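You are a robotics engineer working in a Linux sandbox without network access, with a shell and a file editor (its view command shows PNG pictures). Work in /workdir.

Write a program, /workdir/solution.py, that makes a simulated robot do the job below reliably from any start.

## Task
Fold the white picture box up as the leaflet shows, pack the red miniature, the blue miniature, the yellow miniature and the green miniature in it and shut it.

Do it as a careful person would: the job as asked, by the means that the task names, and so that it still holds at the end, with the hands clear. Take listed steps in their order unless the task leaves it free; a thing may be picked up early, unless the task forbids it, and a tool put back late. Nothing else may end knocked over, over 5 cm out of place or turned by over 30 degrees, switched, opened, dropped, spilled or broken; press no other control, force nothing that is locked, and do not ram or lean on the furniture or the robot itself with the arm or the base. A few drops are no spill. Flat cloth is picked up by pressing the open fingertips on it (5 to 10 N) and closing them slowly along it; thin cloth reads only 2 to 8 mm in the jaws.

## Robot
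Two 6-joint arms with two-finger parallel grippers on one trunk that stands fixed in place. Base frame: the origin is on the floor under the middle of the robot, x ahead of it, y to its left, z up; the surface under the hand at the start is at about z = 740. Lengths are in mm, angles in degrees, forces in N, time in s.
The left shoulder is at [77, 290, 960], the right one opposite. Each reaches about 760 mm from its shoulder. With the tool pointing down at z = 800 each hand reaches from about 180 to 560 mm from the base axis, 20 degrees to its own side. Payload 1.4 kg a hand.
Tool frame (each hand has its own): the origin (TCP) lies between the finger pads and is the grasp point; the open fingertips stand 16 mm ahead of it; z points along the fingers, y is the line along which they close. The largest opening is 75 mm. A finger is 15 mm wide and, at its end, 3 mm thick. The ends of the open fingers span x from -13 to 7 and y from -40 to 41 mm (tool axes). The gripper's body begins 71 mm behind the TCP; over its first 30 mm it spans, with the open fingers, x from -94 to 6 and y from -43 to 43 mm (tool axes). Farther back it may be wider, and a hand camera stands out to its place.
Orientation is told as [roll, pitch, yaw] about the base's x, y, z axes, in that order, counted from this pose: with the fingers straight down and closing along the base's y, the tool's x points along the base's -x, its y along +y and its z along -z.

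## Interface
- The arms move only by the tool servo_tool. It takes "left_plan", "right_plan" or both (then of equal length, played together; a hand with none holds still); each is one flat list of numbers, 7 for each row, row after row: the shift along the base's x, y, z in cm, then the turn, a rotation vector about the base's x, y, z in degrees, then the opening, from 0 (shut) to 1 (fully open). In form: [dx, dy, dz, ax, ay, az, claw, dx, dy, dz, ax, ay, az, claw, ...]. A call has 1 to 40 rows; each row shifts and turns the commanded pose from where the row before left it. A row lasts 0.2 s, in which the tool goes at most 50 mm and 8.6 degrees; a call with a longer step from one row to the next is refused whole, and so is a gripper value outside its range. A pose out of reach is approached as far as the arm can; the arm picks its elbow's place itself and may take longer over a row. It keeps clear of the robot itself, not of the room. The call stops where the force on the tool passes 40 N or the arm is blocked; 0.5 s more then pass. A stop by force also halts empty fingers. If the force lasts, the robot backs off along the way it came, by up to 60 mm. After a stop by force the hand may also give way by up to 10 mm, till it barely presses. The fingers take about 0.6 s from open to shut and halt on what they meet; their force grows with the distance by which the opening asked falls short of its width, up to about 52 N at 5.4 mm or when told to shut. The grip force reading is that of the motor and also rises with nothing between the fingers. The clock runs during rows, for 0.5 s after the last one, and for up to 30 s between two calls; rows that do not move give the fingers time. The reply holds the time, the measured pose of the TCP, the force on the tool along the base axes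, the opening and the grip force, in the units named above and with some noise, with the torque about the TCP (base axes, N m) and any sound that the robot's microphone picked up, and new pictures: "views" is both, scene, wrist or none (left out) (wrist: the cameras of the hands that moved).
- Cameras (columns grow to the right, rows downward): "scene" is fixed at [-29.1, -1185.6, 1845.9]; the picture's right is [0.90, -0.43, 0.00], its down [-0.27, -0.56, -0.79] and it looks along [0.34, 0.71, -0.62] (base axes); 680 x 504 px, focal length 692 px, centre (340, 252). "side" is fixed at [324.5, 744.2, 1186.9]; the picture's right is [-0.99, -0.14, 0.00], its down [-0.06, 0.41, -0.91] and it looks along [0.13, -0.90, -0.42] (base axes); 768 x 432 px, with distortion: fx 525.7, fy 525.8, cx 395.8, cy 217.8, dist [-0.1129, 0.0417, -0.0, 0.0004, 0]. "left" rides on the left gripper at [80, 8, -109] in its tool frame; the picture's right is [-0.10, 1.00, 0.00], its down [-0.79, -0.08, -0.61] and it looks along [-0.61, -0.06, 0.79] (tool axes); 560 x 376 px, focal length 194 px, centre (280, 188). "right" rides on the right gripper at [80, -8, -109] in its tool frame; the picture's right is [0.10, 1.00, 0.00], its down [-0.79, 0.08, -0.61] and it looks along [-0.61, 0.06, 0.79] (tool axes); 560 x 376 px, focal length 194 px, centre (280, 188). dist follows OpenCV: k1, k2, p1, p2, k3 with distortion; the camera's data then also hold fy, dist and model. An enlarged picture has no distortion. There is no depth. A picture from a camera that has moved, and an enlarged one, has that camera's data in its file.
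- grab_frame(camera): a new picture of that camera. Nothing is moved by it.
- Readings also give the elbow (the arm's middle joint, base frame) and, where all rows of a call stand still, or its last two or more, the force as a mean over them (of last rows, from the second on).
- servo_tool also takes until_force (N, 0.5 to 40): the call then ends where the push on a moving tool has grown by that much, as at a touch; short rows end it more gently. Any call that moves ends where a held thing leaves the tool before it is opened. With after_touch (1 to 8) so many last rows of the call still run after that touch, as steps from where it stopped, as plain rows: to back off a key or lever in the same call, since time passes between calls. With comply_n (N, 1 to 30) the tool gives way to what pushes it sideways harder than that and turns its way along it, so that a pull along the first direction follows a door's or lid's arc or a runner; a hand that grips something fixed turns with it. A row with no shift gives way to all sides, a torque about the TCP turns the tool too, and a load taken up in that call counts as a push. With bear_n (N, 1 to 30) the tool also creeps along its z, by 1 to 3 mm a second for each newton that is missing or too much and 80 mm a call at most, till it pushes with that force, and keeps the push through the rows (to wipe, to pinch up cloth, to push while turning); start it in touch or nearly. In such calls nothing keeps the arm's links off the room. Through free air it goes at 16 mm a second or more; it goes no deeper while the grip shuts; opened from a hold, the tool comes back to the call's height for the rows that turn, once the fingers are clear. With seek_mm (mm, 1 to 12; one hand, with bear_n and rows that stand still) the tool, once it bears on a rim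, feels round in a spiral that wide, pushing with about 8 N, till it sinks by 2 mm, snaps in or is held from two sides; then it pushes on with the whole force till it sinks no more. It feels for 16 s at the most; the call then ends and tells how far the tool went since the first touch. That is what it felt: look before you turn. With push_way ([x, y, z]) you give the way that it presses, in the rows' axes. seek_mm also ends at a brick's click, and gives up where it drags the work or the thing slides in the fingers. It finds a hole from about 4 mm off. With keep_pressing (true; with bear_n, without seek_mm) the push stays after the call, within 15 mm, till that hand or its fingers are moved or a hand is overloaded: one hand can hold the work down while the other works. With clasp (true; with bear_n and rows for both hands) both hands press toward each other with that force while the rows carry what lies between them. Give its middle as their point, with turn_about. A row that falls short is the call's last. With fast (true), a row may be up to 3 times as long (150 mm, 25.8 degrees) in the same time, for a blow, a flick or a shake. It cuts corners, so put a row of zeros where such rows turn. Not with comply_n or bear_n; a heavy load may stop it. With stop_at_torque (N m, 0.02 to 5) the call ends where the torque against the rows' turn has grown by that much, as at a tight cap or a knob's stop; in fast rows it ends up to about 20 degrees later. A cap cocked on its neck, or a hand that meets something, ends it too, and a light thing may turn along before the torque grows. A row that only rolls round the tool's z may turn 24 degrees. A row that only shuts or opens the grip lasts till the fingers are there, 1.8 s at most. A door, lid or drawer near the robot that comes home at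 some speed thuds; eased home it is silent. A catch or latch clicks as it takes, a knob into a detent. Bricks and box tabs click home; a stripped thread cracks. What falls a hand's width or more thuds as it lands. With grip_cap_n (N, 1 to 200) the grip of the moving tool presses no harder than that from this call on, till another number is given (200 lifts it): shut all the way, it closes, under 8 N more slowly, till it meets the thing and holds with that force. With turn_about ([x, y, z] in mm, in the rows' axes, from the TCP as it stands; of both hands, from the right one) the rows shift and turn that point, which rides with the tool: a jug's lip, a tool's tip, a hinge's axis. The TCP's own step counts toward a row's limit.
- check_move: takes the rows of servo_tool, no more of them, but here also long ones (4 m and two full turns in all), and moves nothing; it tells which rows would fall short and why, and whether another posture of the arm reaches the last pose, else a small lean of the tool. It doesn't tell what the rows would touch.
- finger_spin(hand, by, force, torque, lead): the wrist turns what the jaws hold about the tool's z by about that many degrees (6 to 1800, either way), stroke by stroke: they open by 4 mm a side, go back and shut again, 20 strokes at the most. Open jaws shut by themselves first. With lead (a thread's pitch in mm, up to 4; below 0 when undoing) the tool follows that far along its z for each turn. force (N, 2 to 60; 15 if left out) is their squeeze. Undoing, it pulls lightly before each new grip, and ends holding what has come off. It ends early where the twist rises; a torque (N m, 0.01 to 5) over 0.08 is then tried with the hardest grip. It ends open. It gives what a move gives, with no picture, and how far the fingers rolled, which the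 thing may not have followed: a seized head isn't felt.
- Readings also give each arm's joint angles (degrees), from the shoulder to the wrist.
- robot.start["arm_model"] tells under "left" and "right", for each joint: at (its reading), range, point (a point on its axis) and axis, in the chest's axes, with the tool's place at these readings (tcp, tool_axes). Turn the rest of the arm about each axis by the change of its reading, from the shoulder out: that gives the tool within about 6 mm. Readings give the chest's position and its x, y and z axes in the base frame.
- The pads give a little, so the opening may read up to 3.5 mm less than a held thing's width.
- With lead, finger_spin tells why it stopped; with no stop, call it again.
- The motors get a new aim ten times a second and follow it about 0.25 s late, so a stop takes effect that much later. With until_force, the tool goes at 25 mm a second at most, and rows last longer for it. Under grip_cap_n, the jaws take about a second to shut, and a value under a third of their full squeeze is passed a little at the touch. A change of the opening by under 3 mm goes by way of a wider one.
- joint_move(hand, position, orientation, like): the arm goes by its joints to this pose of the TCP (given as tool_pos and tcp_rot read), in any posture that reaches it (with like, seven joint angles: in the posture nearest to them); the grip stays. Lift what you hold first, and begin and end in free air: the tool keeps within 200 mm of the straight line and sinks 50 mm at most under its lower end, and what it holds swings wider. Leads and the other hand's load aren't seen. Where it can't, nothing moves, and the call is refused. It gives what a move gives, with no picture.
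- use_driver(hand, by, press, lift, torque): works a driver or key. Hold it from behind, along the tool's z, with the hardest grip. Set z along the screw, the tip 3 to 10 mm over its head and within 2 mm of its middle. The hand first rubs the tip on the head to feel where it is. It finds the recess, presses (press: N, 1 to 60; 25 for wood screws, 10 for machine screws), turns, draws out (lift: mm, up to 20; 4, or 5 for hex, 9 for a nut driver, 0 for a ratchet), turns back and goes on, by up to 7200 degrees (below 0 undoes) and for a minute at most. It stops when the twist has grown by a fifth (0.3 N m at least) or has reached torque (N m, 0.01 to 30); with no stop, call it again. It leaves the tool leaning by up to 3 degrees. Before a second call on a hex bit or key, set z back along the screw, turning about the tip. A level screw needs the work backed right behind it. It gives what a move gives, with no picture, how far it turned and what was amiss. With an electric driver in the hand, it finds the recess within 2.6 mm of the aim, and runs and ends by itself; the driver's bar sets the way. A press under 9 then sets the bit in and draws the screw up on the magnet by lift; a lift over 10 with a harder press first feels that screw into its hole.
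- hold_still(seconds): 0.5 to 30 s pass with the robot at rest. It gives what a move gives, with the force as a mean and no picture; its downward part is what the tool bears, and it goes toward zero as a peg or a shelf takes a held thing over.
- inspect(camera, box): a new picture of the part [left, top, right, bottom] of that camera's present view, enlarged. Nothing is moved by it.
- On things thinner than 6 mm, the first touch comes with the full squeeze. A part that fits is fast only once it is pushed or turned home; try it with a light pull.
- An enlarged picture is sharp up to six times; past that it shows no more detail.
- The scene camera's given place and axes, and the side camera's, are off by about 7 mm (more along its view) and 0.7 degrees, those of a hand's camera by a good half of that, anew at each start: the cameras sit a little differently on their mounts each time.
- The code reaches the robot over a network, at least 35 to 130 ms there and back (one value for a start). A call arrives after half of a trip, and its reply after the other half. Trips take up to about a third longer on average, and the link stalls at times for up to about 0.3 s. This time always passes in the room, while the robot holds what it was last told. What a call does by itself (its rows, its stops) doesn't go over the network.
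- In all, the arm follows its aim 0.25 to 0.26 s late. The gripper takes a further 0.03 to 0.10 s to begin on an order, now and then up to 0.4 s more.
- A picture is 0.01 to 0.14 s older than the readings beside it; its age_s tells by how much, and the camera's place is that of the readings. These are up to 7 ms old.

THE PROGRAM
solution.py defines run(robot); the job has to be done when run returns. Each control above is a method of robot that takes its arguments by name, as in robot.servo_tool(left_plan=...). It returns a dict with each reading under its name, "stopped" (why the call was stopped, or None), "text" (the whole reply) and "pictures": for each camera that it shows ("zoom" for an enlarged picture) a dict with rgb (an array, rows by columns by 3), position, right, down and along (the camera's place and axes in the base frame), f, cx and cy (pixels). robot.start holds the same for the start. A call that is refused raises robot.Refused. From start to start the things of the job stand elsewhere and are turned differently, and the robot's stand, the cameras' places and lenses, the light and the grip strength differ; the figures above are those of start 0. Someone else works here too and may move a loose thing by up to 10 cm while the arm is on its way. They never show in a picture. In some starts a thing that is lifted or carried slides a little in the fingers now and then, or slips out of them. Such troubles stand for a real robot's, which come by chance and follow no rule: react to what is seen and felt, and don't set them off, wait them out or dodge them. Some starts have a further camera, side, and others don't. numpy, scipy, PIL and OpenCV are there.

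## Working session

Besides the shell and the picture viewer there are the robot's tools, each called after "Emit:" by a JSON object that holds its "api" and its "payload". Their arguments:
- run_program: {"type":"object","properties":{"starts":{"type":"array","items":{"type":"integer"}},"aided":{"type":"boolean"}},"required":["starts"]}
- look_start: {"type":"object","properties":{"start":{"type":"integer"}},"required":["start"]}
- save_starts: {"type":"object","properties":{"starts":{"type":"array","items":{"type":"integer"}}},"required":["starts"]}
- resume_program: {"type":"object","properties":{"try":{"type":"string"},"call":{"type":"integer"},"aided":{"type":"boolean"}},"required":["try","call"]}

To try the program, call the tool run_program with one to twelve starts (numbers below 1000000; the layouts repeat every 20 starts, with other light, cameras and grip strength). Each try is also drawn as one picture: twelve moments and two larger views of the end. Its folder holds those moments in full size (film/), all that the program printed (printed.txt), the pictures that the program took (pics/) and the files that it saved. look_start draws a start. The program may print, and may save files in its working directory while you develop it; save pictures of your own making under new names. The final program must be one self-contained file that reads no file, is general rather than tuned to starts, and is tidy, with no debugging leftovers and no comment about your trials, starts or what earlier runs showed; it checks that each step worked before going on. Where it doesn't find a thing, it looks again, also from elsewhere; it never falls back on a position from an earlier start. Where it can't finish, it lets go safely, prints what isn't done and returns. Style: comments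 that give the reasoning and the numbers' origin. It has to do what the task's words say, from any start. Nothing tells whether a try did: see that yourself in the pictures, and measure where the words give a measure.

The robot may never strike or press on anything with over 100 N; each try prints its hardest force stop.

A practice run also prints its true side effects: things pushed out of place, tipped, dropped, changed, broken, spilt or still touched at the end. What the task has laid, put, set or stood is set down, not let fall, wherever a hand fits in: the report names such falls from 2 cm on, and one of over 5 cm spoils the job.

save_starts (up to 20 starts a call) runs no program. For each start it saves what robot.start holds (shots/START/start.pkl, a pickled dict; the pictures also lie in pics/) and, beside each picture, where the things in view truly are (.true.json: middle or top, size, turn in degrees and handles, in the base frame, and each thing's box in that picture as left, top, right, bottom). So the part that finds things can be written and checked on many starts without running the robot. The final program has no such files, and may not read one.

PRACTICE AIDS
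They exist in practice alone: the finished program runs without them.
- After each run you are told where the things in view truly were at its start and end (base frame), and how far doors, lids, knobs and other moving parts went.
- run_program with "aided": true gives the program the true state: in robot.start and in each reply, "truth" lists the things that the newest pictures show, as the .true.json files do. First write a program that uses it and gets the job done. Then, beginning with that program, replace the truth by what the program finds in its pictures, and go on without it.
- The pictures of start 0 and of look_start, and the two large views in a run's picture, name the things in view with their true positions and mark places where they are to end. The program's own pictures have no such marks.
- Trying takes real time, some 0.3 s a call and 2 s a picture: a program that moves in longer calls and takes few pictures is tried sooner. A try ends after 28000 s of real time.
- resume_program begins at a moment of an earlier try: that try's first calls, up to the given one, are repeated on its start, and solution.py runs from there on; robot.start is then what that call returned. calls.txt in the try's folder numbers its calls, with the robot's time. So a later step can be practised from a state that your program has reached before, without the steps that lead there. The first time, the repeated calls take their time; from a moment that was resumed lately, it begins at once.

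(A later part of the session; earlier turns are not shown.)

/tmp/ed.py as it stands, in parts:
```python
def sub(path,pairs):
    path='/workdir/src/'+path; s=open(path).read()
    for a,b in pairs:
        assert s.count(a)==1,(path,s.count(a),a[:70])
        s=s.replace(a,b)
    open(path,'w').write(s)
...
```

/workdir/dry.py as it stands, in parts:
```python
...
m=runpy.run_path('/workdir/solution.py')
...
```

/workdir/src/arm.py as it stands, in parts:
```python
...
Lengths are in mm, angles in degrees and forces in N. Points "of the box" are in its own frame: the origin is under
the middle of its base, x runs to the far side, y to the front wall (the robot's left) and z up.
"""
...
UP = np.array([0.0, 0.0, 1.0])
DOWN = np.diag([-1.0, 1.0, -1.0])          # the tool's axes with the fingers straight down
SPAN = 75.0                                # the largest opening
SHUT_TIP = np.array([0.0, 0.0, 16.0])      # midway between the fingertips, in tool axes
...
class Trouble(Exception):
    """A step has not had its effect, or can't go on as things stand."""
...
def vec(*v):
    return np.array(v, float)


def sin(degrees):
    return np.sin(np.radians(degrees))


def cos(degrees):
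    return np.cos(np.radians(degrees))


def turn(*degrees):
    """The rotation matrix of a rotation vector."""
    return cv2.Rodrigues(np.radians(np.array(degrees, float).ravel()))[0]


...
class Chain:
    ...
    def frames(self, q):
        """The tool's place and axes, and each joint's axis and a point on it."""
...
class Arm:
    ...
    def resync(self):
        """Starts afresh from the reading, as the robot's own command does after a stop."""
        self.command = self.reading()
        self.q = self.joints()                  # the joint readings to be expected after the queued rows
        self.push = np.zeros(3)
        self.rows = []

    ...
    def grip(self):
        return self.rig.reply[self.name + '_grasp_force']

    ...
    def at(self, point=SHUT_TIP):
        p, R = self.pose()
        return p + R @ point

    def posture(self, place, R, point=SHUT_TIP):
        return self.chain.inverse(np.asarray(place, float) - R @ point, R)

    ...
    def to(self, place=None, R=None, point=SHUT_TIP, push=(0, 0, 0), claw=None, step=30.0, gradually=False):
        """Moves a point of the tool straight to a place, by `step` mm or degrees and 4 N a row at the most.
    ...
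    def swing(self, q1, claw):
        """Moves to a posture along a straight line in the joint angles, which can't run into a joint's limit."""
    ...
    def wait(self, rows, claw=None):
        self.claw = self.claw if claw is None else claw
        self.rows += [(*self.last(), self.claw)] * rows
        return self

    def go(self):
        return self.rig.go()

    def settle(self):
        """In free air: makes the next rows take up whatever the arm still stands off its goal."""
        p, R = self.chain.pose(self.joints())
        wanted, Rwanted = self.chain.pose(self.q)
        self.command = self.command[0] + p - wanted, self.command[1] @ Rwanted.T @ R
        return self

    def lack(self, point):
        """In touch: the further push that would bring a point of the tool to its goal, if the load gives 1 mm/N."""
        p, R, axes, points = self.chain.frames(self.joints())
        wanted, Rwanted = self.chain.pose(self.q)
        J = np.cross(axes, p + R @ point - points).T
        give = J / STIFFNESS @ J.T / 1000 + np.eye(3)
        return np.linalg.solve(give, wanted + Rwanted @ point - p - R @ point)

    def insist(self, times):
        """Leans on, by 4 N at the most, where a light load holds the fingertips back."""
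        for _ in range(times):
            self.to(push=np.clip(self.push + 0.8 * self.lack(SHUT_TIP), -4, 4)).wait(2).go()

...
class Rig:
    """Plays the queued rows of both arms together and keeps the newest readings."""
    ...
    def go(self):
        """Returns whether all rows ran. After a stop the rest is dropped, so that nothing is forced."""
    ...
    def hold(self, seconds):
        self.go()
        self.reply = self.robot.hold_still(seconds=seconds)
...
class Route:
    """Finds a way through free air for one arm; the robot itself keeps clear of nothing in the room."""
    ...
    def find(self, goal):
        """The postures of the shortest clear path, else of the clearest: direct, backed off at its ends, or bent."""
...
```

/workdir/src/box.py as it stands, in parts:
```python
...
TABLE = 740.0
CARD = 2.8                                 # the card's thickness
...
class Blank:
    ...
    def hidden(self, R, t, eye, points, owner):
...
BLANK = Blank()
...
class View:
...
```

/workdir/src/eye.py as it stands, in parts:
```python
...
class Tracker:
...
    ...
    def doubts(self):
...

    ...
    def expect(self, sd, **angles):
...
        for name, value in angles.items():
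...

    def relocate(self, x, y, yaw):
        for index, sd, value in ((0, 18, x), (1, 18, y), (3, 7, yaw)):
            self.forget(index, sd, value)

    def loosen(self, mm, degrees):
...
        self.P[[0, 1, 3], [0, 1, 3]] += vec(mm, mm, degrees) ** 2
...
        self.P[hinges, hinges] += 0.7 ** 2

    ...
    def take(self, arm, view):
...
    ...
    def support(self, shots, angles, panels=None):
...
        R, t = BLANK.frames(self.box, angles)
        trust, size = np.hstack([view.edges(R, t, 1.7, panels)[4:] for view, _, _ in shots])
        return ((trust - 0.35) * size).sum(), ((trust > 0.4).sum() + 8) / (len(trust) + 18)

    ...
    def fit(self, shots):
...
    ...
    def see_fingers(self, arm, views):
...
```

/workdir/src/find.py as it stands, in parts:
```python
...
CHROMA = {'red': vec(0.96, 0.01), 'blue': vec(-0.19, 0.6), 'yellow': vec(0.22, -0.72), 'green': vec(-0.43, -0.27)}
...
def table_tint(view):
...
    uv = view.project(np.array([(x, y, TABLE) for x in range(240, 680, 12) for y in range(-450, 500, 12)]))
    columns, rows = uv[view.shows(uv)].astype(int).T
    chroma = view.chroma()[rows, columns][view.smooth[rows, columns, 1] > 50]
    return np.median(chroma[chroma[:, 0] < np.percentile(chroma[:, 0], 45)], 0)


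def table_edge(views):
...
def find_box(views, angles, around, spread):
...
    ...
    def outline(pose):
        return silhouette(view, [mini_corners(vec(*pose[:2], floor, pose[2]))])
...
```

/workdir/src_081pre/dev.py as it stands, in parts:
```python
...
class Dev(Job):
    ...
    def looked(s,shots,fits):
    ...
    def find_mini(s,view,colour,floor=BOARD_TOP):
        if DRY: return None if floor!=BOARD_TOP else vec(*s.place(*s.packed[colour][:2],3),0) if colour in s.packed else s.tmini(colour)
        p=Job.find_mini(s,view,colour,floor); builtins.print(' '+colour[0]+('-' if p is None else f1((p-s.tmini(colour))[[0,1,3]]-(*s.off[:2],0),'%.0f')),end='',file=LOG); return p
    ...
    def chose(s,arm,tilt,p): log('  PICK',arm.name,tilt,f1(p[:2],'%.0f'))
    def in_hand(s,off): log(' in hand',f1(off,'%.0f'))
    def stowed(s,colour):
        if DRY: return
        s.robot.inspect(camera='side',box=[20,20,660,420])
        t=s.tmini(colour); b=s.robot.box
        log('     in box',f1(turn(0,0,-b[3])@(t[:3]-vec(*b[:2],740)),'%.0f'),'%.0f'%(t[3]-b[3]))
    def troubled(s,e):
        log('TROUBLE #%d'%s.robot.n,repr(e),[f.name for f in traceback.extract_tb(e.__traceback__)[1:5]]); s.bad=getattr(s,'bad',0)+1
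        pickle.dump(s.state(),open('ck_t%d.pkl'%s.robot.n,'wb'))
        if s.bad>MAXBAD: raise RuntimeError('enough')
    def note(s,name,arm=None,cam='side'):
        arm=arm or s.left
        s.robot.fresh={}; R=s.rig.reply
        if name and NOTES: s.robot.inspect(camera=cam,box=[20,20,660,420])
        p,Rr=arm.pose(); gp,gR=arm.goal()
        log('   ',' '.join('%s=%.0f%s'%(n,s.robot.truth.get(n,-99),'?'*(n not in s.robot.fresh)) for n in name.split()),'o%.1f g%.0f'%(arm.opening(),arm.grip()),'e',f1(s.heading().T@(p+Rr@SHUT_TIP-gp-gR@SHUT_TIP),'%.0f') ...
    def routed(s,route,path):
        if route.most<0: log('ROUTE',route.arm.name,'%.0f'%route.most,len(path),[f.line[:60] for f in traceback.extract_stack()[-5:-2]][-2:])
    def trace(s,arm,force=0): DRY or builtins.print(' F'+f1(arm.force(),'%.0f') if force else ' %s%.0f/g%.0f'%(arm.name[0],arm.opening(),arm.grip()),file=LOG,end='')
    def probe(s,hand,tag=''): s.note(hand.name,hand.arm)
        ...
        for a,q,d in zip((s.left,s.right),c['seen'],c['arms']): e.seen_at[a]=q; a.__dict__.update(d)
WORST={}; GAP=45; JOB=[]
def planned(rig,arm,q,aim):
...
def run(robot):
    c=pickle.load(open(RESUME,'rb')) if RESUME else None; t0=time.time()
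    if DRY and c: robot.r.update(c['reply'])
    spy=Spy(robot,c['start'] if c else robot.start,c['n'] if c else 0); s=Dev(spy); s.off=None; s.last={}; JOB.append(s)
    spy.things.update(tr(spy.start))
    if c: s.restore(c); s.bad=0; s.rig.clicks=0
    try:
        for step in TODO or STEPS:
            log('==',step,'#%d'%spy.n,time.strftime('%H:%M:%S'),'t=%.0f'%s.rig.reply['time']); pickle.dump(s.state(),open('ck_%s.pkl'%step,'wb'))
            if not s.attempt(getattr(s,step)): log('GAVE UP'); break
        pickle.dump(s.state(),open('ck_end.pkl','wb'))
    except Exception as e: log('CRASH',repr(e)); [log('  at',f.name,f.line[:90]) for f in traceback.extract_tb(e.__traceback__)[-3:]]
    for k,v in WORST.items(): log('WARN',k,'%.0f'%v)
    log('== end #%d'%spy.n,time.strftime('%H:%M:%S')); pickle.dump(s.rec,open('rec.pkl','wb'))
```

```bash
            for s in np.arange(root.min() + 3, root.max(), 6):
                yield self.parent[i], self.pivot[i, :2] + axis * s, [*axis, 0], i

    def grid(self, i):
        """Points all over a panel, closer together than the margin that a route keeps from them."""
        low, high = self.outline[i].min(0) + 0.1, self.outline[i].max(0) - 0.1
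        x, y = np.meshgrid(*[np.linspace(a, b, int((b - a) / 18) + 2) for a, b in zip(low, high)])
        dots = np.c_[x.ravel(), y.ravel(), np.full(x.size, CARD / 2)]
        return dots[self.covers(i, dots[:, :2])]

    def covers(self, i, xy):
        """Which points lie inside a panel's outline."""
        a = self.outline[i]
        b = np.roll(a, -1, 0)
        x, y = xy[:, :1], xy[:, 1:2]
        crosses = (a[:, 1] > y) != (b[:, 1] > y)
        at = a[:, 0] + (y - a[:, 1]) * (b[:, 0] - a[:, 0]) / (b[:, 1] - a[:, 1] + 1e-9)
        return (crosses & (x < at)).sum(1) % 2 == 1

    def frames(self, pose, angles):
        """For each panel, the turn and shift from the flat blank to the room, with the base at x, y, z, yaw."""
        R, t = np.empty((len(self.names), 3, 3)), np.empty((len(self.names), 3))
        R[0], t[0] = turn(0, 0, pose[3]), pose[:3]
        for i in range(1, len(self.names)):
            k = self.parent[i]
            R[i] = R[k] @ turn(self.axis[i] * angles[i])
            t[i] = t[k] + (R[k] - R[i]) @ self.pivot[i]
        return R, t

    def corners(self, R, t):
        return [np.c_[o, np.full(len(o), CARD / 2)] @ R[i].T + t[i] for i, o in enumerate(self.outline)]

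    def rim(self, R, t, eye):
        """The sample points on the face of the card that an eye sees, and their directions.

        Also how broadly the cut face shows beside each, and whether it makes a line at all: a crease does only once
        it is bent by some 30 degrees.
        """
        inside = np.einsum('kji,kj->ki', R, eye - t)[:, 2] > CARD / 2
        o, cut = self.owner, np.arange(len(self.owner)) < self.cut
        points = np.einsum('nij,nj->ni', R[o], np.c_[self.spot, np.full(len(o), CARD / 2)]) + t[o]
        along = np.einsum('nij,nj->ni', R[o], self.along)
        band = np.where(cut, (np.cross(along, R[o, :, 2]) * (eye - points)).sum(1), 0)
        face = np.where(inside[o], 1, -1)[:, None]
        points[cut] += (R[o, :, 2] * face)[cut] * CARD / 2
        a, b = R[o[~cut], :, 2], R[self.hinge, :, 2]
        bend = (a * b).sum(1)
        valley = inside[o[~cut]] & inside[self.hinge]
        points[~cut] += (a + b) * np.where(valley, 1 / np.maximum(1 + bend, 0.5), -0.8)[:, None] * CARD / 2
        return points, along * face, band, np.r_[cut[cut], bend < 0.85]

    def hidden(self, R, t, eye, points, owner):
        """Which points some other panel hides from an eye."""
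        out = np.zeros(len(points), bool)
        for i in range(len(self.names)):
            a, b = R[i].T @ (eye - t[i]), (points - t[i]) @ R[i]
            s = (CARD / 2 - a[2]) / (b[:, 2] - a[2] + 1e-9)
            some = (s > 0) & (s < 1) & (owner != i) & ~out
            out[some] = self.covers(i, a[:2] + (b[some, :2] - a[:2]) * s[some, None])
        return out


BLANK = Blank()
PANEL = {name: i for i, name in enumerate(BLANK.names)}


class View:
    """A picture with its camera. `free` marks the pixels that the robot itself doesn't cover."""

    def __init__(self, picture, tint=(0, 0)):
        self.rgb, self.tint = picture['rgb'], tint
        self.eye = np.array(picture['position'], float)
        self.R = Rotation.from_matrix(np.c_[picture['right'], picture['down'], picture['along']]).as_matrix()
        self.f, self.centre = picture['f'], vec(picture['cx'] - 0.5, picture['cy'] - 0.5)
        self.smooth = cv2.GaussianBlur(self.rgb.astype(np.float32), (0, 0), 0.7)
        self.free = np.ones(self.rgb.shape[:2], np.uint8)

    def project(self, points):
        c = (np.asarray(points) - self.eye) @ self.R
        return c[..., :2] / np.maximum(c[..., 2:], 1e-3) * self.f + self.centre

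    def chroma(self):
        """Log red and log blue over green, less the table's: neither brightness nor colour cast changes that."""
        level = np.log(self.smooth + 8)
        return level[..., ::2] - level[..., 1:2] - self.tint

    def sample(self, image, uv):
        uv = np.clip(uv, -10, 10000).astype(np.float32)
        return cv2.remap(image, uv[..., 0], uv[..., 1], cv2.INTER_LINEAR, borderMode=cv2.BORDER_REPLICATE)

    def shows(self, uv):
        h, w = self.free.shape
        ok = (uv > 2).all(1) & (uv[:, 0] < w - 3) & (uv[:, 1] < h - 3)
        ok[ok] = self.free[uv[ok, 1].astype(int), uv[ok, 0].astype(int)] > 0
        return ok

    def edges(self, R, t, sigma, panels=None):
        """Searches across each visible line of the model for a step in colour within about sigma pixels.

        Returns the samples' numbers and places, the pixels that each moves across its line per mm, the pixels by
        which the step lies off, how clear it is (0 to 1), and a weight that is low for lines seen end on.
        """
        points, along, band, sharp = BLANK.rim(R, t, self.eye)
        uv = self.project(points)
        cut = np.arange(len(uv)) < BLANK.cut
        keep = np.flatnonzero(self.shows(uv) & sharp & (True if panels is None else panels[BLANK.owner]))
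        keep = keep[~BLANK.hidden(R, t, self.eye, points[keep], np.where(cut, BLANK.owner, -1)[keep])]
        if not len(keep):
            return keep, np.zeros((0, 3)), np.zeros((0, 3)), np.zeros(0), np.zeros(0), np.zeros(0)
        points, uv = points[keep], uv[keep]
        run = self.project(points + along[keep]) - uv
        length = np.linalg.norm(run, axis=1)
        out = np.c_[-run[:, 1], run[:, 0]] / length[:, None]
        reach = int(2.5 * sigma + 3) * 2
        steps = np.arange(-reach - 4, reach + 5) / 2
        line = self.sample(self.smooth, uv[:, None] + out[:, None] * steps[:, None])
        fall = line[:, 2:-6] - line[:, 6:-2]
        level = np.maximum(line[:, :-8], line[:, 8:]).mean(2) + 15
        # Any step counts in general. From the white face, red falls to the green table and blue to a brown cut edge.
        drop = np.sqrt((fall ** 2).mean(2))
        flat = cut[keep] & (points[:, 2] < TABLE + 9)
        wide = band[keep] * CARD * self.f / ((points - self.eye) ** 2).sum(1) > 0.8
        drop[flat] = fall[flat, :, 0]
        drop[wide] = fall[wide, :, 2]
        peak = (drop >= np.roll(drop, 1, 1)) & (drop > np.roll(drop, -1, 1))
        peak[:, [0, -1]] = False
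        bend = np.minimum(np.roll(drop, 1, 1) + np.roll(drop, -1, 1) - 2 * drop, -1e-3)
        place = steps[4:-4] - np.clip((np.roll(drop, -1, 1) - np.roll(drop, 1, 1)) / (2 * bend), -.5, .5) / 2
        # A step of up to 5 % of the brightness is the picture's grain; one of 17 % counts in full.
        strength = np.clip((drop / level - 0.05) / 0.12, 0, 1) * peak
        weight = strength * np.exp(-0.5 * (place / sigma) ** 2)
        total = weight.sum(1)
        miss = (weight * place).sum(1) / (total + 1e-9)
        c = (points - self.eye) @ self.R
        slope = np.c_[out, -(out * c[:, :2]).sum(1) / c[:, 2]] * (self.f / c[:, 2:]) @ self.R.T
        return keep, points, slope, miss, total / (total + 0.3), np.minimum(1, length * 2)
E
cat > src/eye.py <<'E'


# ---------------------------------------------------------------------------------------------------------------------
# Tracking the box and the arms' errors
# ---------------------------------------------------------------------------------------------------------------------

# The end of an open finger as its own camera sees it (tool axes); the third point is the corner that it works with.
FINGER_OUTLINE = vec((-18, 37.5, 0), (-6, 37.5, 15), (6, 37.5, 14), (6, 40, 13), (6, 42, -2))
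GOOD, POOR = 0.72, 0.5                     # the share of the model's lines that a sure fit and a lost one find
LOCAL = vec(0.12, 0.2, 0.25, 0.25, 0.25, 0.2)     # the part of each joint's error that holds only near one posture
HINGES = slice(4, 4 + len(PANEL))          # where the hinge angles lie in the tracker's state


def hand_parts(opening):
    """Convex solids (tool axes) that cover each finger's end and root and the gripper's body."""
    parts = []
    y = opening / 2
    for side in (1, -1):
        parts.append(vec((6, y, 16), (-6, y, 16), (6, y + 3, 16), (-6, y + 3, 16), (6, y + 9, -15), (-30, y + 9, -15),
                         (6, y, -15), (-30, y, -15)) * vec(1, side, 1))
        parts.append(vec((6, y + 9, -15), (-30, y + 9, -15), (6, y, -15), (-30, y, -15), (6, y + 30, -60),
                         (-95, y + 30, -62), (6, y, -62), (-95, y, -62)) * vec(1, side, 1))
    wide = max(45, y + 32)
    parts.append(np.array([(x, y, z) for x in (8, -95) for y in (wide, -wide) for z in (-58, -100)], float))
    return parts


def tube(a, b, radius):
    return np.array([end + radius * d for end in (a, b) for d in np.vstack([np.eye(3), -np.eye(3)]) * 1.3])


def dark_shift(views, outline):
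    """The shift in pixels that best lays an outline on something dark that stays put in all these views."""
    spots, outs = [], []
    for a, b in zip(outline, outline[1:]):
        n = int(np.linalg.norm(b - a)) + 1
        spots += [a + (b - a) * (i + 0.5) / n for i in range(n)]
        outs += [vec((b - a)[1], (a - b)[0]) / np.linalg.norm(b - a)] * n
    shifts = np.stack(np.meshgrid(*[np.arange(-12, 12.1, 0.2)] * 2), -1).reshape(-1, 2)
    score = 0
    for view in views:
        outside, inside = (view.sample(view.smooth[..., 1], shifts[:, None] + spots + way * np.array(outs))
                           for way in (1, -1))
        score += np.sqrt(np.maximum(outside - inside, 0)).sum(1)
    return shifts[np.argmax(score)]


class Tracker:
    """A Kalman filter over the box and the hands' true places, fed with the card's lines in the hands' pictures.

    The state x holds the box's x, y, z and yaw, its hinge angles, and for each arm 30 numbers: for each joint an
    offset, a sine and a cosine part and a local part of its reading's error, then the camera's shift and turn on
    its mount. The first doubts are those that the robot's description gives. A shot is (view, arm, joint readings).
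    """

    def __init__(self, rig):
        hand = [1.2, 1.2, 1.2, 2.5, 2.5, 2.5] + [0.3] * 12 + [*LOCAL] + [4.0] * 3 + [0.4] * 3
        self.P = np.diag(vec(18, 18, 3, 7, *[0.2] * len(PANEL), *hand, *hand) ** 2)
        self.x = np.zeros(len(self.P))
        self.box, self.angles = self.x[:4], self.x[HINGES]
        self.first, self.seen_at, self.mount = {}, {}, {}
        for k, arm in enumerate((rig.left, rig.right)):
            self.first[arm] = HINGES.stop + len(hand) * k
            self.seen_at[arm] = arm.q
            p, R = arm.reading()
            view = View(rig.reply['pictures'][arm.name])
            self.mount[arm] = R.T @ (view.eye - p), R.T @ view.R
            arm.error = lambda q, arm=arm: self.basis(arm, q) @ self.x[self.first[arm]:self.first[arm] + 24]

    def frames(self):
        return BLANK.frames(self.box, self.angles)

    def doubts(self):
        return np.sqrt(np.diag(self.P)[HINGES])

    def forget(self, index, sd, value):
        self.P[index, :] = self.P[:, index] = 0
        self.P[index, index] = sd ** 2
        self.x[index] = value

    def expect(self, sd, **angles):
        """Tells where some hinges should stand now. With a doubt over 4 the next look searches for them."""
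        for name, value in angles.items():
            self.forget(HINGES.start + PANEL[name], sd, value)

    def relocate(self, x, y, yaw):
        for index, sd, value in ((0, 18, x), (1, 18, y), (3, 7, yaw)):
            self.forget(index, sd, value)

    def loosen(self, mm, degrees):
        """Allows for the box having slid, and for its creases having crept."""
        self.P[[0, 1, 3], [0, 1, 3]] += vec(mm, mm, degrees) ** 2
        hinges = HINGES.start + np.flatnonzero(self.doubts() < 2)
        self.P[hinges, hinges] += 0.7 ** 2

    def kinship(self, arm, q):
        """How much of the local error carries over from the posture of the arm's last picture."""
        return np.exp(-np.linalg.norm(q - self.seen_at[arm]) / 40)

    def basis(self, arm, q):
        a = np.radians(2 * q)
        return np.hstack([np.eye(6), np.diag(np.sin(a)), np.diag(np.cos(a)), np.eye(6) * self.kinship(arm, q)])

    def camera_in_tool(self, arm):
        off = self.x[self.first[arm] + 24:self.first[arm] + 30]
        return self.mount[arm][0] + off[:3], turn(off[3:]) @ self.mount[arm][1]

    def aim(self, view, arm, q):
        """Puts a view's camera where it truly is, and returns how its shift and turn depend on the state."""
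        p, R, axes, points = arm.chain.frames(arm.true(q))
        eye, Rc = self.camera_in_tool(arm)
        view.eye, view.R = p + R @ eye, R @ Rc
        moves = np.zeros((6, len(self.x)))
        k = self.first[arm]
        moves[:, k:k + 24] = np.vstack([np.radians(np.cross(axes, view.eye - points).T), axes.T]) @ self.basis(arm, q)
        moves[:3, k + 24:k + 27] = moves[3:, k + 27:k + 30] = R
        return moves

    def cover(self, view, arm):
        """Masks the own fingers and the other arm."""
        for other in self.first:
            p, R, _, joints = other.chain.frames(other.true(other.joints()))
            parts = [part @ R.T + p for part in hand_parts(other.opening())]
            if other is not arm:
                parts += [tube(p + R @ vec(-45, 0, -100), joints[4], 35), tube(joints[4], joints[3], 35),
                          tube(joints[3], joints[2], 35), tube(p + R @ vec(0, 0, -120), p + R @ vec(90, 0, -115), 20)]
            for part in parts:
                part = part[(part - view.eye) @ view.R[:, 2] > 5]
                if len(part) > 2:
                    uv = np.clip(view.project(part), -5000, 5000).astype(np.int32)
                    cv2.fillConvexPoly(view.free, cv2.convexHull(uv), 0)
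        view.free = cv2.erode(view.free, np.ones((9, 9), np.uint8))

    def take(self, arm, view):
        """Makes a shot of a new picture; the arm's local error fades as far as it has moved since its last."""
        q = arm.joints()
        local = np.arange(18, 24) + self.first[arm]
        keep = 0.9 * self.kinship(arm, q)
        self.x[local] *= keep
        self.P[local, :] *= keep
        self.P[:, local] *= keep
        self.P[local, local] += (1 - keep ** 2) * LOCAL ** 2
        self.seen_at[arm] = q
        self.aim(view, arm, q)
        self.cover(view, arm)
        return view, arm, q

    def equations(self, shot, R, t, sigma, panels):
        """For each sample of a shot: how the state moves it across its line, its miss and its weight."""
        view = shot[0]
        camera = self.aim(*shot)
        keep, points, slope, miss, trust, size = view.edges(R, t, sigma, panels)
        J = -np.c_[slope, np.radians(np.cross(points - view.eye, slope))] @ camera
        J[:, :3] = slope
        J[:, 3] = np.radians(np.cross(points - t[0], slope)[:, 2])
        axes, pivots = np.einsum('kij,kj->ki', R, BLANK.axis), np.einsum('kij,kj->ki', R, BLANK.pivot) + t
        lever = np.cross(points[:, None] - pivots, slope[:, None])
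        J[:, HINGES] = np.radians((lever * axes).sum(2)) * BLANK.moves[BLANK.owner[keep]]
        return J, miss, trust * size

    def anneal(self, shots, before, prior, widest, panels=None):
        """Gauss-Newton steps with an ever narrower search for edges. Returns the state's new covariance."""
        for sigma in [s for s in (14, 10, 7, 5, 3.5, 2.5, 1.7, 1.2, 0.8) if s <= widest for _ in range(2)]:
            R, t = self.frames()
            J, miss, trust = (np.concatenate(v) for v in zip(*[self.equations(s, R, t, sigma, panels) for s in shots]))
            weighted = J.T * trust / (1.5 * sigma) ** 2
            H = weighted @ J + prior
            self.x += np.linalg.solve(H, weighted @ miss - prior @ (self.x - before))
        for shot in shots:
            self.aim(*shot)
        return np.linalg.inv(H)

    def support(self, shots, angles, panels=None):
        """A score to which found lines add and missing ones take away, and the share found (0.44 if none show)."""
        R, t = BLANK.frames(self.box, angles)
        trust, size = np.hstack([view.edges(R, t, 1.7, panels)[4:] for view, _, _ in shots])
        return ((trust - 0.35) * size).sum(), ((trust > 0.4).sum() + 8) / (len(trust) + 18)

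    def scan(self, shots, unsure, widely):
        """Tries out the angles of the unsure hinges, from the base outward, in steps of 2.5 mm at the panel's end.

        The search spans three times the doubt. Done widely it spans all, but a far angle needs strong support.
        """
        beam = [(0.0, self.angles.copy())]
        for i, doubt in zip(np.flatnonzero(unsure), self.doubts()[unsure]):
            later = unsure & BLANK.moves[:, i] & (np.arange(len(unsure)) > i)
            panels = BLANK.moves[:, i] & ~BLANK.moves[:, later].any(1)
            out = np.cross(UP, BLANK.axis[i])[:2]
            reach = np.abs((BLANK.spot[panels[BLANK.owner]] - BLANK.pivot[i, :2]) @ out).max()
            span = 120 if widely and doubt > 9 else 3 * doubt
            offs = np.arange(-span, span, np.degrees(2.5 / max(reach, 20)))
            tries = []
            for score, angles in beam:
                for off in offs[np.abs(angles[i] + offs - 45) < 80]:      # no crease rests outside -35 to 125
                    bent = angles.copy()
                    bent[i] += off
                    support = self.support(shots, bent, panels)[0]
                    if abs(off) <= 3 * doubt or support > 10:
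                        tries.append((score + support - min((off / doubt) ** 2, 6), bent))
            beam = sorted(tries, key=lambda entry: -entry[0])[:8 if later.any() else 1] or beam
        self.angles[:] = beam[0][1]

    def fit(self, shots):
        """Fits the sure panels first, from several guesses if need be, and then the unsure hinges.

        Returns the support, the share of lines found, the state and its covariance.
        """
        before, prior = self.x.copy(), np.linalg.inv(self.P)
        unsure = self.doubts() > 4
        loose = BLANK.moves[:, unsure].any(1)
        strays = before + np.random.default_rng(0).normal(size=(6, len(before))) @ np.linalg.cholesky(self.P).T
        fits = []
        for guess, widest in [(before, 7), (before, 14), *((x, 7) for x in strays)]:
            self.x[:] = guess
            P = self.anneal(shots, before, prior, widest, ~loose)
            score, share = self.support(shots, self.angles, ~loose)
            fits.append((score - (self.x - before) @ prior @ (self.x - before) / 2, share, self.x.copy(), P))
            _, share, x, P = max(fits, key=lambda fit: fit[0])
            if len(fits) > 1 and share > GOOD:
                break
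        self.x[:] = x
        hinges = np.flatnonzero(unsure)
        for widely in (False, True)[:int(unsure.any()) + int(self.doubts().max() > 9)]:
            self.x[:] = x
            self.scan(shots, unsure, widely)
            centre = np.where(np.isin(np.arange(len(x)), HINGES.start + hinges), self.x, before)
            P = self.anneal(shots, centre, prior, 2.5)
            if min(self.support(shots, self.angles, BLANK.moves[:, i])[1] for i in hinges) > POOR + 0.1:
                break
        return *self.support(shots, self.angles), self.x.copy(), P

    def see_fingers(self, arm, views):
        """Ties the camera to the fingertips by where it sees them (to 0.3 pixels), for it is they that touch."""
        view = copy.copy(views[0])
        k = self.first[arm] + 24
        for side in (1, -1):
            outline = FINGER_OUTLINE * vec(1, side, 1)
            view.eye, view.R = self.camera_in_tool(arm)
            apex, guess = outline[2], view.project(outline[2])
            miss = dark_shift(views, view.project(outline)[::side])
            slope = np.array([view.project(apex + d) - guess for d in np.eye(3)]).T
            J = np.zeros((2, len(self.x)))
            J[:, k:k + 6] = -np.c_[slope, np.radians(np.cross(apex - view.eye, slope))]
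            gain = self.P @ J.T @ np.linalg.inv(J @ self.P @ J.T + 0.3 ** 2 * np.eye(2))
            self.x += gain @ miss
            self.P -= gain @ J @ self.P
E
cat > src/find.py <<'E'


# ---------------------------------------------------------------------------------------------------------------------
# Finding things by their colour
# ---------------------------------------------------------------------------------------------------------------------

# Each miniature's chroma against the table's (see View.chroma) and its size, as measured in the pictures.
CHROMA = {'red': vec(0.96, 0.01), 'blue': vec(-0.19, 0.6), 'yellow': vec(0.22, -0.72), 'green': vec(-0.43, -0.27)}
MINI = vec(70, 50, 16)
BOARD_TOP = TABLE + 6                      # they lie on a loose drying board, 85 mm wide


def table_tint(view):
    """The bare table's chroma: it is the least red part of what lies in the table's plane."""
    uv = view.project(np.array([(x, y, TABLE) for x in range(240, 680, 12) for y in range(-450, 500, 12)]))
    columns, rows = uv[view.shows(uv)].astype(int).T
    chroma = view.chroma()[rows, columns][view.smooth[rows, columns, 1] > 50]
    return np.median(chroma[chroma[:, 0] < np.percentile(chroma[:, 0], 45)], 0)


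def table_edge(views):
    """The x of the table's near edge: beyond it the table's colour outweighs the darker floor."""
    xs = np.arange(130, 330, 5)
    ground = np.array([(x, y, TABLE) for x in xs for y in range(-450, 450, 5)], float)
    green = np.zeros(len(ground))
    for view in views:
        uv = view.project(ground)
        seen = view.shows(uv)
        columns, rows = uv[seen].astype(int).T
        chroma, level = view.chroma()[rows, columns], view.smooth[rows, columns, 1]
        bare = (chroma < 0.08).all(1) & (level > 55)
        green[seen] += np.where(bare, 1, np.where(level < 130, -1, 0))
    return xs[np.argmin(np.cumsum(green.reshape(len(xs), -1).sum(1)))]


def card_votes(view):
    """1 where a pixel is whiter than the table, -1 where not. Dark pixels may be the robot, so they count little."""
    return np.where(view.smooth[..., 1] < 70, -0.2, np.where(view.chroma() @ (0.9, 0.45) > 0.085, 1, -1)) * view.free


def colour_votes(view, colour):
    """1 where a pixel has a miniature's hue at half its strength or more, else -1."""
    own = CHROMA[colour] / (CHROMA[colour] @ CHROMA[colour])
    along, across = view.chroma() @ own, view.chroma() @ (-own[1], own[0])
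    match = (along > 0.5) & (np.abs(across) < 0.45 * along)
    return (cv2.morphologyEx(match.astype(np.uint8), cv2.MORPH_CLOSE, np.ones((5, 5), np.uint8)) * 2.0 - 1) * view.free


def silhouette(view, solids, shrink=1):
    inside = np.zeros(view.free[::shrink, ::shrink].shape, np.uint8)
    for corners in solids:
        if ((corners - view.eye) @ view.R[:, 2]).min() > 10:
            hull = cv2.convexHull((view.project(corners) * 16 / shrink).astype(np.int32))
            cv2.fillConvexPoly(inside, hull, 1, shift=4)
    return inside > 0


def climb(score, pose, step):
    """Climbs to the nearest peak of a score, halving the step three times."""
    best = score(pose)
    for _ in range(4):
        moves = [way * sign for way in np.diag(step) for sign in (1, -1)]
        while True:
            value, k = max((score(pose + move), k) for k, move in enumerate(moves))
            if value <= best:
                break
            best, pose = value, pose + moves[k]
        step = step / 2
    return best, pose


def find_box(views, angles, around, spread):
    """The x, y and yaw, within a spread, at which the large panels cover most card (by area, not by pixels)."""
    panels = [p for p in BLANK.corners(*BLANK.frames(vec(0, 0, 0, 0), angles)) if np.ptp(p, axis=0).max() > 100]
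    cards = [card_votes(view)[::3, ::3] * (np.linalg.norm(view.eye - (*around[:2], TABLE)) / view.f) ** 2
             for view in views]

    def score(pose):
        heading = turn(0, 0, pose[2])
        solids = [p @ heading.T + (*pose[:2], TABLE) for p in panels]
        return sum(card[silhouette(view, solids, 3)].sum() for view, card in zip(views, cards))
    step = vec(30, 30, 12)
    grid = np.stack(np.meshgrid(*[np.arange(-(s // d), s // d + 1) * d for s, d in zip(spread, step)]), -1)
    likely = sorted(grid.reshape(-1, 3) + around, key=score)[-4:]
    return max((climb(score, pose, step / 2) for pose in likely), key=lambda found: found[0])[1]


def mini_corners(pose):
    corners = np.array([(x, y, z) for x in (-.5, .5) for y in (-.5, .5) for z in (0, 1)]) * MINI
    return corners @ turn(0, 0, pose[3]).T + pose[:3]


def find_mini(view, colour, frames, floor=BOARD_TOP):
    """The x, y, z and yaw of the underside of a miniature that lies at the height `floor`, or None.

    Its block is fitted to each large patch of its colour within reach. What the box or the fingers hide of it
    doesn't count against it.
    """
    votes = colour_votes(view, colour)
    _, _, stats, middles = cv2.connectedComponentsWithStats((votes > 0).astype(np.uint8))

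    def outline(pose):
        return silhouette(view, [mini_corners(vec(*pose[:2], floor, pose[2]))])
    for k in 1 + np.argsort(-stats[1:, cv2.CC_STAT_AREA])[:6]:
        ray = view.R @ vec(*(middles[k] - view.centre) / view.f, 1)
        middle = view.eye + ray * (floor + 12 - view.eye[2]) / min(ray[2], -0.01)
        if not (200 < middle[0] < 780 and abs(middle[1]) < 550):
            continue
        screens = [corners for corners, R in zip(BLANK.corners(*frames), frames[0])
                   if ((view.eye - corners[0]) @ R[:, 2]) * ((middle - corners[0]) @ R[:, 2]) < 0]
        clear = ~silhouette(view, screens) & (view.free > 0)
        vote = np.where(clear, votes, np.maximum(votes, 0))
        size = outline((*middle[:2], 0)).sum()
        if not 0.25 * size < stats[k, cv2.CC_STAT_AREA] < 1.7 * size:
            continue
        best, pose = max((climb(lambda pose: vote[outline(pose)].sum(), vec(*middle[:2], yaw), vec(4, 4, 8))
                          for yaw in (0, -45, 45, 90)), key=lambda found: found[0])
        if best > 0.4 * max((outline(pose) & clear).sum(), 0.65 * size):
            return vec(*pose[:2], floor, (pose[2] + 90) % 180 - 90)
    return None
E
python3 - <<'E'
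import numpy as np
def B(d):
    g={}; exec(open(d+'/arm.py').read()+open(d+'/box.py').read(),g); return g['BLANK']
a,b=B('/workdir/src_081pre'),B('/workdir/src')
print(all(np.array_equal(getattr(a,k),getattr(b,k)) for k in('owner','spot','along','hinge','cut','moves')),all(np.array_equal(x,y) for x,y in zip(a.dots,b.dots)))
E
python3 - <<'E'
import pickle,cv2,numpy as np
s=pickle.load(open('/workdir/shots/4/start.pkl','rb')); cv2.imwrite('/tmp/a.png',s['pictures']['left']['rgb'][...,::-1])
E
```

```text
True True
```

View /tmp/a.png

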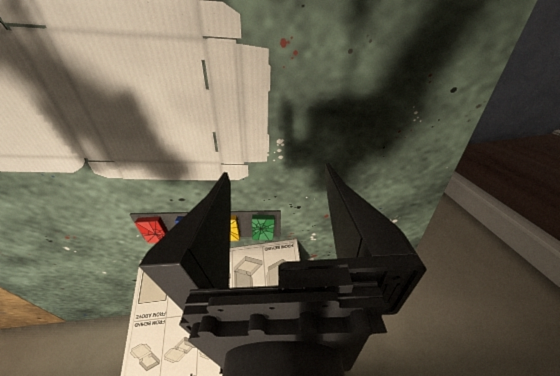

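```bash
cd /workdir; cat > src/job.py <<'E'


# ---------------------------------------------------------------------------------------------------------------------
# The job
# ---------------------------------------------------------------------------------------------------------------------
# A crease takes about 0.25 N m. Its first 15 degrees spring back whole; held for some seconds it keeps about 0.6 of the
# angle it was bent to. So each fold is taken well past its place and held there. The light blank slides before a crease
# yields, so it is either held down or folded against the table. No push is over 28 N, which with the joints' friction
# stays under the robot's stop at 40 N.

CLEAR = 75.0                               # a height above all of the box but its lid
FRONT = ('front', 'top', 'inner')
EDGE = vec(6, 0, 16)                       # the fingertips' straight edge, on the camera's side (tool axes)
ROLL_X = -40                               # where the front wall is worked: at the near tab, toward the holding hand
REACH = {'side': 39.0}                     # from a side's hinge to its edge
SLOTS = vec((39, -32), (-39, -32), (39, 32), (-39, 32))      # the miniatures' places: 8 and 14 mm between them
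TRIES = 6                                  # for each step


class Pinch:
    """One hand's work on a side that lies flat or slants: one fingertip stands on the hinge, the other outside.

    `along` is the place on the hinge, and the hand leans by `lean` to its own side, so that the arms keep apart.
    Its attitude is the inner fingertip's inset from the hinge, the opening, and the roll about the hinge.
    """

    def __init__(self, job, arm, name, along, lean):
        self.job, self.arm, self.name = job, arm, name
        self.axis = BLANK.axis[PANEL[name]]
        self.out = np.cross(UP, self.axis)
        self.hinge = BLANK.pivot[PANEL[name]] + np.abs(self.axis) * along + UP * CARD / 2
        self.upright = turn(-arm.own * lean, 0, 0) @ turn(0, 0, -arm.own * 90) @ DOWN
        self.corner = -6 * np.sign(self.upright[2, 0])           # the fingertips' lower corner
        self.inward = -np.sign(self.upright[:, 1] @ self.out)    # which finger is the inner one

    def R(self, roll):
        return self.job.heading() @ turn(self.axis * roll) @ self.upright

    def anchor(self, opening):
        return vec(self.corner, self.inward * opening / 2, 16)

    def spot(self, inset, height=0.0):
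        return self.job.place(*(self.hinge - self.out * inset + UP * height))

    def force(self, down):
        """At the near side a part of the push goes away from the robot, where the soft arm would else skid to."""
        return vec(down / 4 * max(0, 1 - self.roll / 30) * (self.out[0] < 0), 0, -down)

    def aim(self, inset, opening, roll):
        self.inset, self.opening, self.wide, self.roll = inset, opening, opening, roll

    def straddle(self, angle, shift=0.0):
        """The outer fingertip comes down 6 mm beyond the edge of a side that stands at this angle."""
        inset = (-1.5 if angle < 16 else 3) + shift
        self.aim(inset, inset + SIDE * cos(angle) + 6, -0.5)

    def target(self, height):
        return self.spot(self.inset, height), self.R(self.roll), self.anchor(self.opening)

    def land(self, down, both=False):
        """Comes down and bears on the inner fingertip, or on both."""
        self.arm.settle().to(*self.target(10), step=8).to(*self.target(0), step=3)
        self.foot = self.anchor(0 if both else self.opening)
        self.arm.to(point=self.foot, push=self.force(down))

    def ease(self):
        """Takes off what the push reads over 31 N, for closing the fingers adds to it."""
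        excess = np.linalg.norm(self.arm.force()) - 31
        if excess > 0:
            self.arm.to(point=self.foot, push=self.arm.push * (1 - excess / np.linalg.norm(self.arm.push)))

    def bite(self, force, lift=0.0):
        """Closes by a millimetre at a time until the outer finger bears on the card's edge; returns whether it does.

        The grip grows by about 10 N for each millimetre ordered beyond the touch, so one long order would shoot the
        blank out from under the inner finger.
        """
        arm = self.arm
        if not arm.wait(1, claw=arm.opening() - 5.5).go():
            return False
        for k in range(9):
            self.job.trace(arm)  #DEV
            if arm.grip() > force:
                break
            if k > 2 and lift:
                self.opening = arm.opening()
                self.tilt(self.roll + lift, 1)
            if not arm.wait(1, claw=min(arm.claw - 1.05, arm.opening() - 2.2)).go():
                return False
        self.opening = arm.opening()
        return arm.grip() > 5

    def tilt(self, roll, step):
        self.roll = roll
        self.arm.to(R=self.R(roll), point=self.anchor(self.opening), push=self.arm.push, step=step)

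    def twist(self, roll, down):
        """Rolls on about the inner fingertip, closing a little where the grip has slackened."""
        self.roll = roll
        order = self.arm.claw - (1.05 if self.arm.grip() < 11 else 0)
        self.arm.to(*self.target(0), self.force(down), order, 2)

    def leave(self):
        self.arm.to(point=self.anchor(self.opening), push=-UP * 4, claw=self.wide + 4, step=3)
        self.arm.to(self.spot(5, 6), self.R(3), self.anchor(self.wide + 4), step=7)
        self.job.rise(self.arm)


class Job:
    def __init__(self, robot):
        self.robot, self.rig = robot, Rig(robot)
        self.arms = self.left, self.right = self.rig.left, self.rig.right
        self.eye = Tracker(self.rig)
        self.box = self.eye.box                # x, y, z and yaw, shared with the tracker
        self.tints, self.shots = {}, []        # each camera's view of the table's colour; the last look's shots
        self.outset = 0                        # by how much a far table edge moves the work outward
        self.board = np.zeros((0, 2))          # points along the drying board's near edge
        self.row = None                        # the middle of the row of miniatures
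        self.minis, self.packed = {}, {}       # each miniature's pose in the room, and in the box if it lies there
        self.load = None                       # while one is carried: the arm, the pose it came from, the hand's tilt

    def heading(self):
        return turn(0, 0, self.box[3])

    def place(self, *point):
        """A point of the box, in the room."""
        return self.box[:3] + self.heading() @ vec(*point)

    def angle(self, name):
        return self.eye.angles[PANEL[name]]

    def frame(self, name, **angles):
        """A panel's turn and shift, if some hinges stood at these angles."""
        R, t = BLANK.frames(self.box, [angles.get(n, a) for n, a in zip(BLANK.names, self.eye.angles)])
        return R[PANEL[name]], t[PANEL[name]]

    def on(self, name, point, **angles):
        """Where a point of the flat blank goes with its panel."""
        R, t = self.frame(name, **angles)
        return t + R @ vec(*point)

    def stance(self, arm, lean, yaw):
        """The hand turned so that its camera is on its own side (at a yaw of 90), and leaning to that side."""
        return self.heading() @ turn(-arm.own * lean, 0, 0) @ turn(0, 0, -arm.own * yaw) @ DOWN

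    # ----- Looking

    def view(self, camera):
        return View(self.robot.grab_frame(camera=camera)['pictures'][camera], self.tints[camera])

    def doubt_lid(self, by=8):
        self.eye.expect(by, back=self.angle('back'), lid=self.angle('lid'))

    def doubt_sides(self):
        self.eye.expect(4.5, **{name: min(self.angle(name), 80) for name in ('side+', 'side-')})

    def look(self, *arms):
        """Updates the model from these hands' cameras. Where it doesn't fit, what may have happened is tried in turn."""
        eye = self.eye
        views = [self.view(arm.name) for arm in arms]
        self.shots = [eye.take(arm, view) for arm, view in zip(arms, views)]
        eye.loosen(3, 1.5)
        x, P = eye.x.copy(), eye.P.copy()
        self.looked(self.shots, None)  #DEV
        fits = []
        for guess in ('as known', 'front sprung', 'lid moved', 'box moved'):
            eye.x[:], eye.P = x, P.copy()
            if guess == 'front sprung':
                if self.angle('top') < 20 or self.rig.clicks >= 2:
                    continue
                eye.expect(10, front=53, top=40, inner=0.7 * self.angle('inner'))
            if guess == 'lid moved':
                self.doubt_lid(10)
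            if guess == 'box moved':
                eye.relocate(*find_box([self.view('scene'), *views], eye.angles, self.box[[0, 1, 3]], (120, 120, 36)))
            score, *rest = eye.fit(self.shots)
            fits.append((score - 10 * len(fits), *rest))      # a rarer event has to fit clearly better
            _, share, eye.x[:], eye.P = max(fits, key=lambda fit: fit[0])
            if share > GOOD:
                break
        for shot in self.shots:
            eye.aim(*shot)
        self.looked(self.shots, fits)  #DEV
        if share < POOR:
            eye.x[:], eye.P = x, P
            raise Trouble('the box is not to be seen')
        return views

    def sight(self, *arms):
        """The last look before a touch. If the box has moved meanwhile, the approach has to be planned anew."""
        before = self.box.copy()
        self.look(*arms)
        if (np.abs(self.box - before) > (15, 15, 15, 8)).any():
            raise Trouble('the box has moved')

    def shown(self, name):
        """Whether the last look bears out a panel's angle, or at least doesn't speak against it."""
        return self.eye.support(self.shots, self.eye.angles, BLANK.moves[:, PANEL[name]])[0] > -1

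    def overview(self, aside=0, ahead=None):
        """Looks with both hands from above the lid's reach: at the box, or at the table `ahead` mm out."""
        x, pitch = (np.interp(ahead or self.box[0], (350, 580), span) for span in ((365, 430), (-7, -20)))
        y = aside + (0 if ahead else np.clip(self.box[1] - 30, -30, 40))
        R = turn(0, pitch, 0) @ DOWN
        self.gather({arm: (vec(x, arm.own * max(70, arm.own * y + 130), TABLE + 230), R, SHUT_TIP, SPAN)
                     for arm in self.arms})
        return self.look(*self.arms)

    def check(self, name, least):
        """Makes sure that a panel stands at an angle or more, from other places if it wasn't seen well."""
        for aside in (0, 110):
            if self.eye.doubts()[PANEL[name]] > 6:
                self.let_go()
                self.overview(aside)
        if self.angle(name) < least:
            raise Trouble('the %s stands at only %.0f degrees' % (name, self.angle(name)))

    def locate(self):
        """Finds the flat blank roughly, anywhere within the arms' common reach."""
        views = {name: View(self.robot.start['pictures'][name]) for name in ('scene', 'left', 'right')}
        for arm in self.arms:
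            self.eye.take(arm, views[arm.name])
        for name, view in views.items():
            view.tint = self.tints[name] = table_tint(view)
        self.box[2] = TABLE
        self.eye.relocate(*find_box(views.values(), self.eye.angles, vec(370, 50, 0), (150, 240, 48)))

    def calibrate(self):
        """Looks at the blank from three unlike postures, which tells the arms' errors from the blank's place."""
        pictures = {arm: [] for arm in self.arms}
        stations = (40, 150, 150, -20, 0, -20), (90, 130, 110, -10, -20, -75), (60, 130, 100, -35, 0, 30)
        for ahead, aside, height, roll, pitch, yaw in stations:
            for arm in self.arms:
                x, y = max(self.box[0] + ahead, 340), np.clip(self.box[1] - 60, -60, 60) + arm.own * aside
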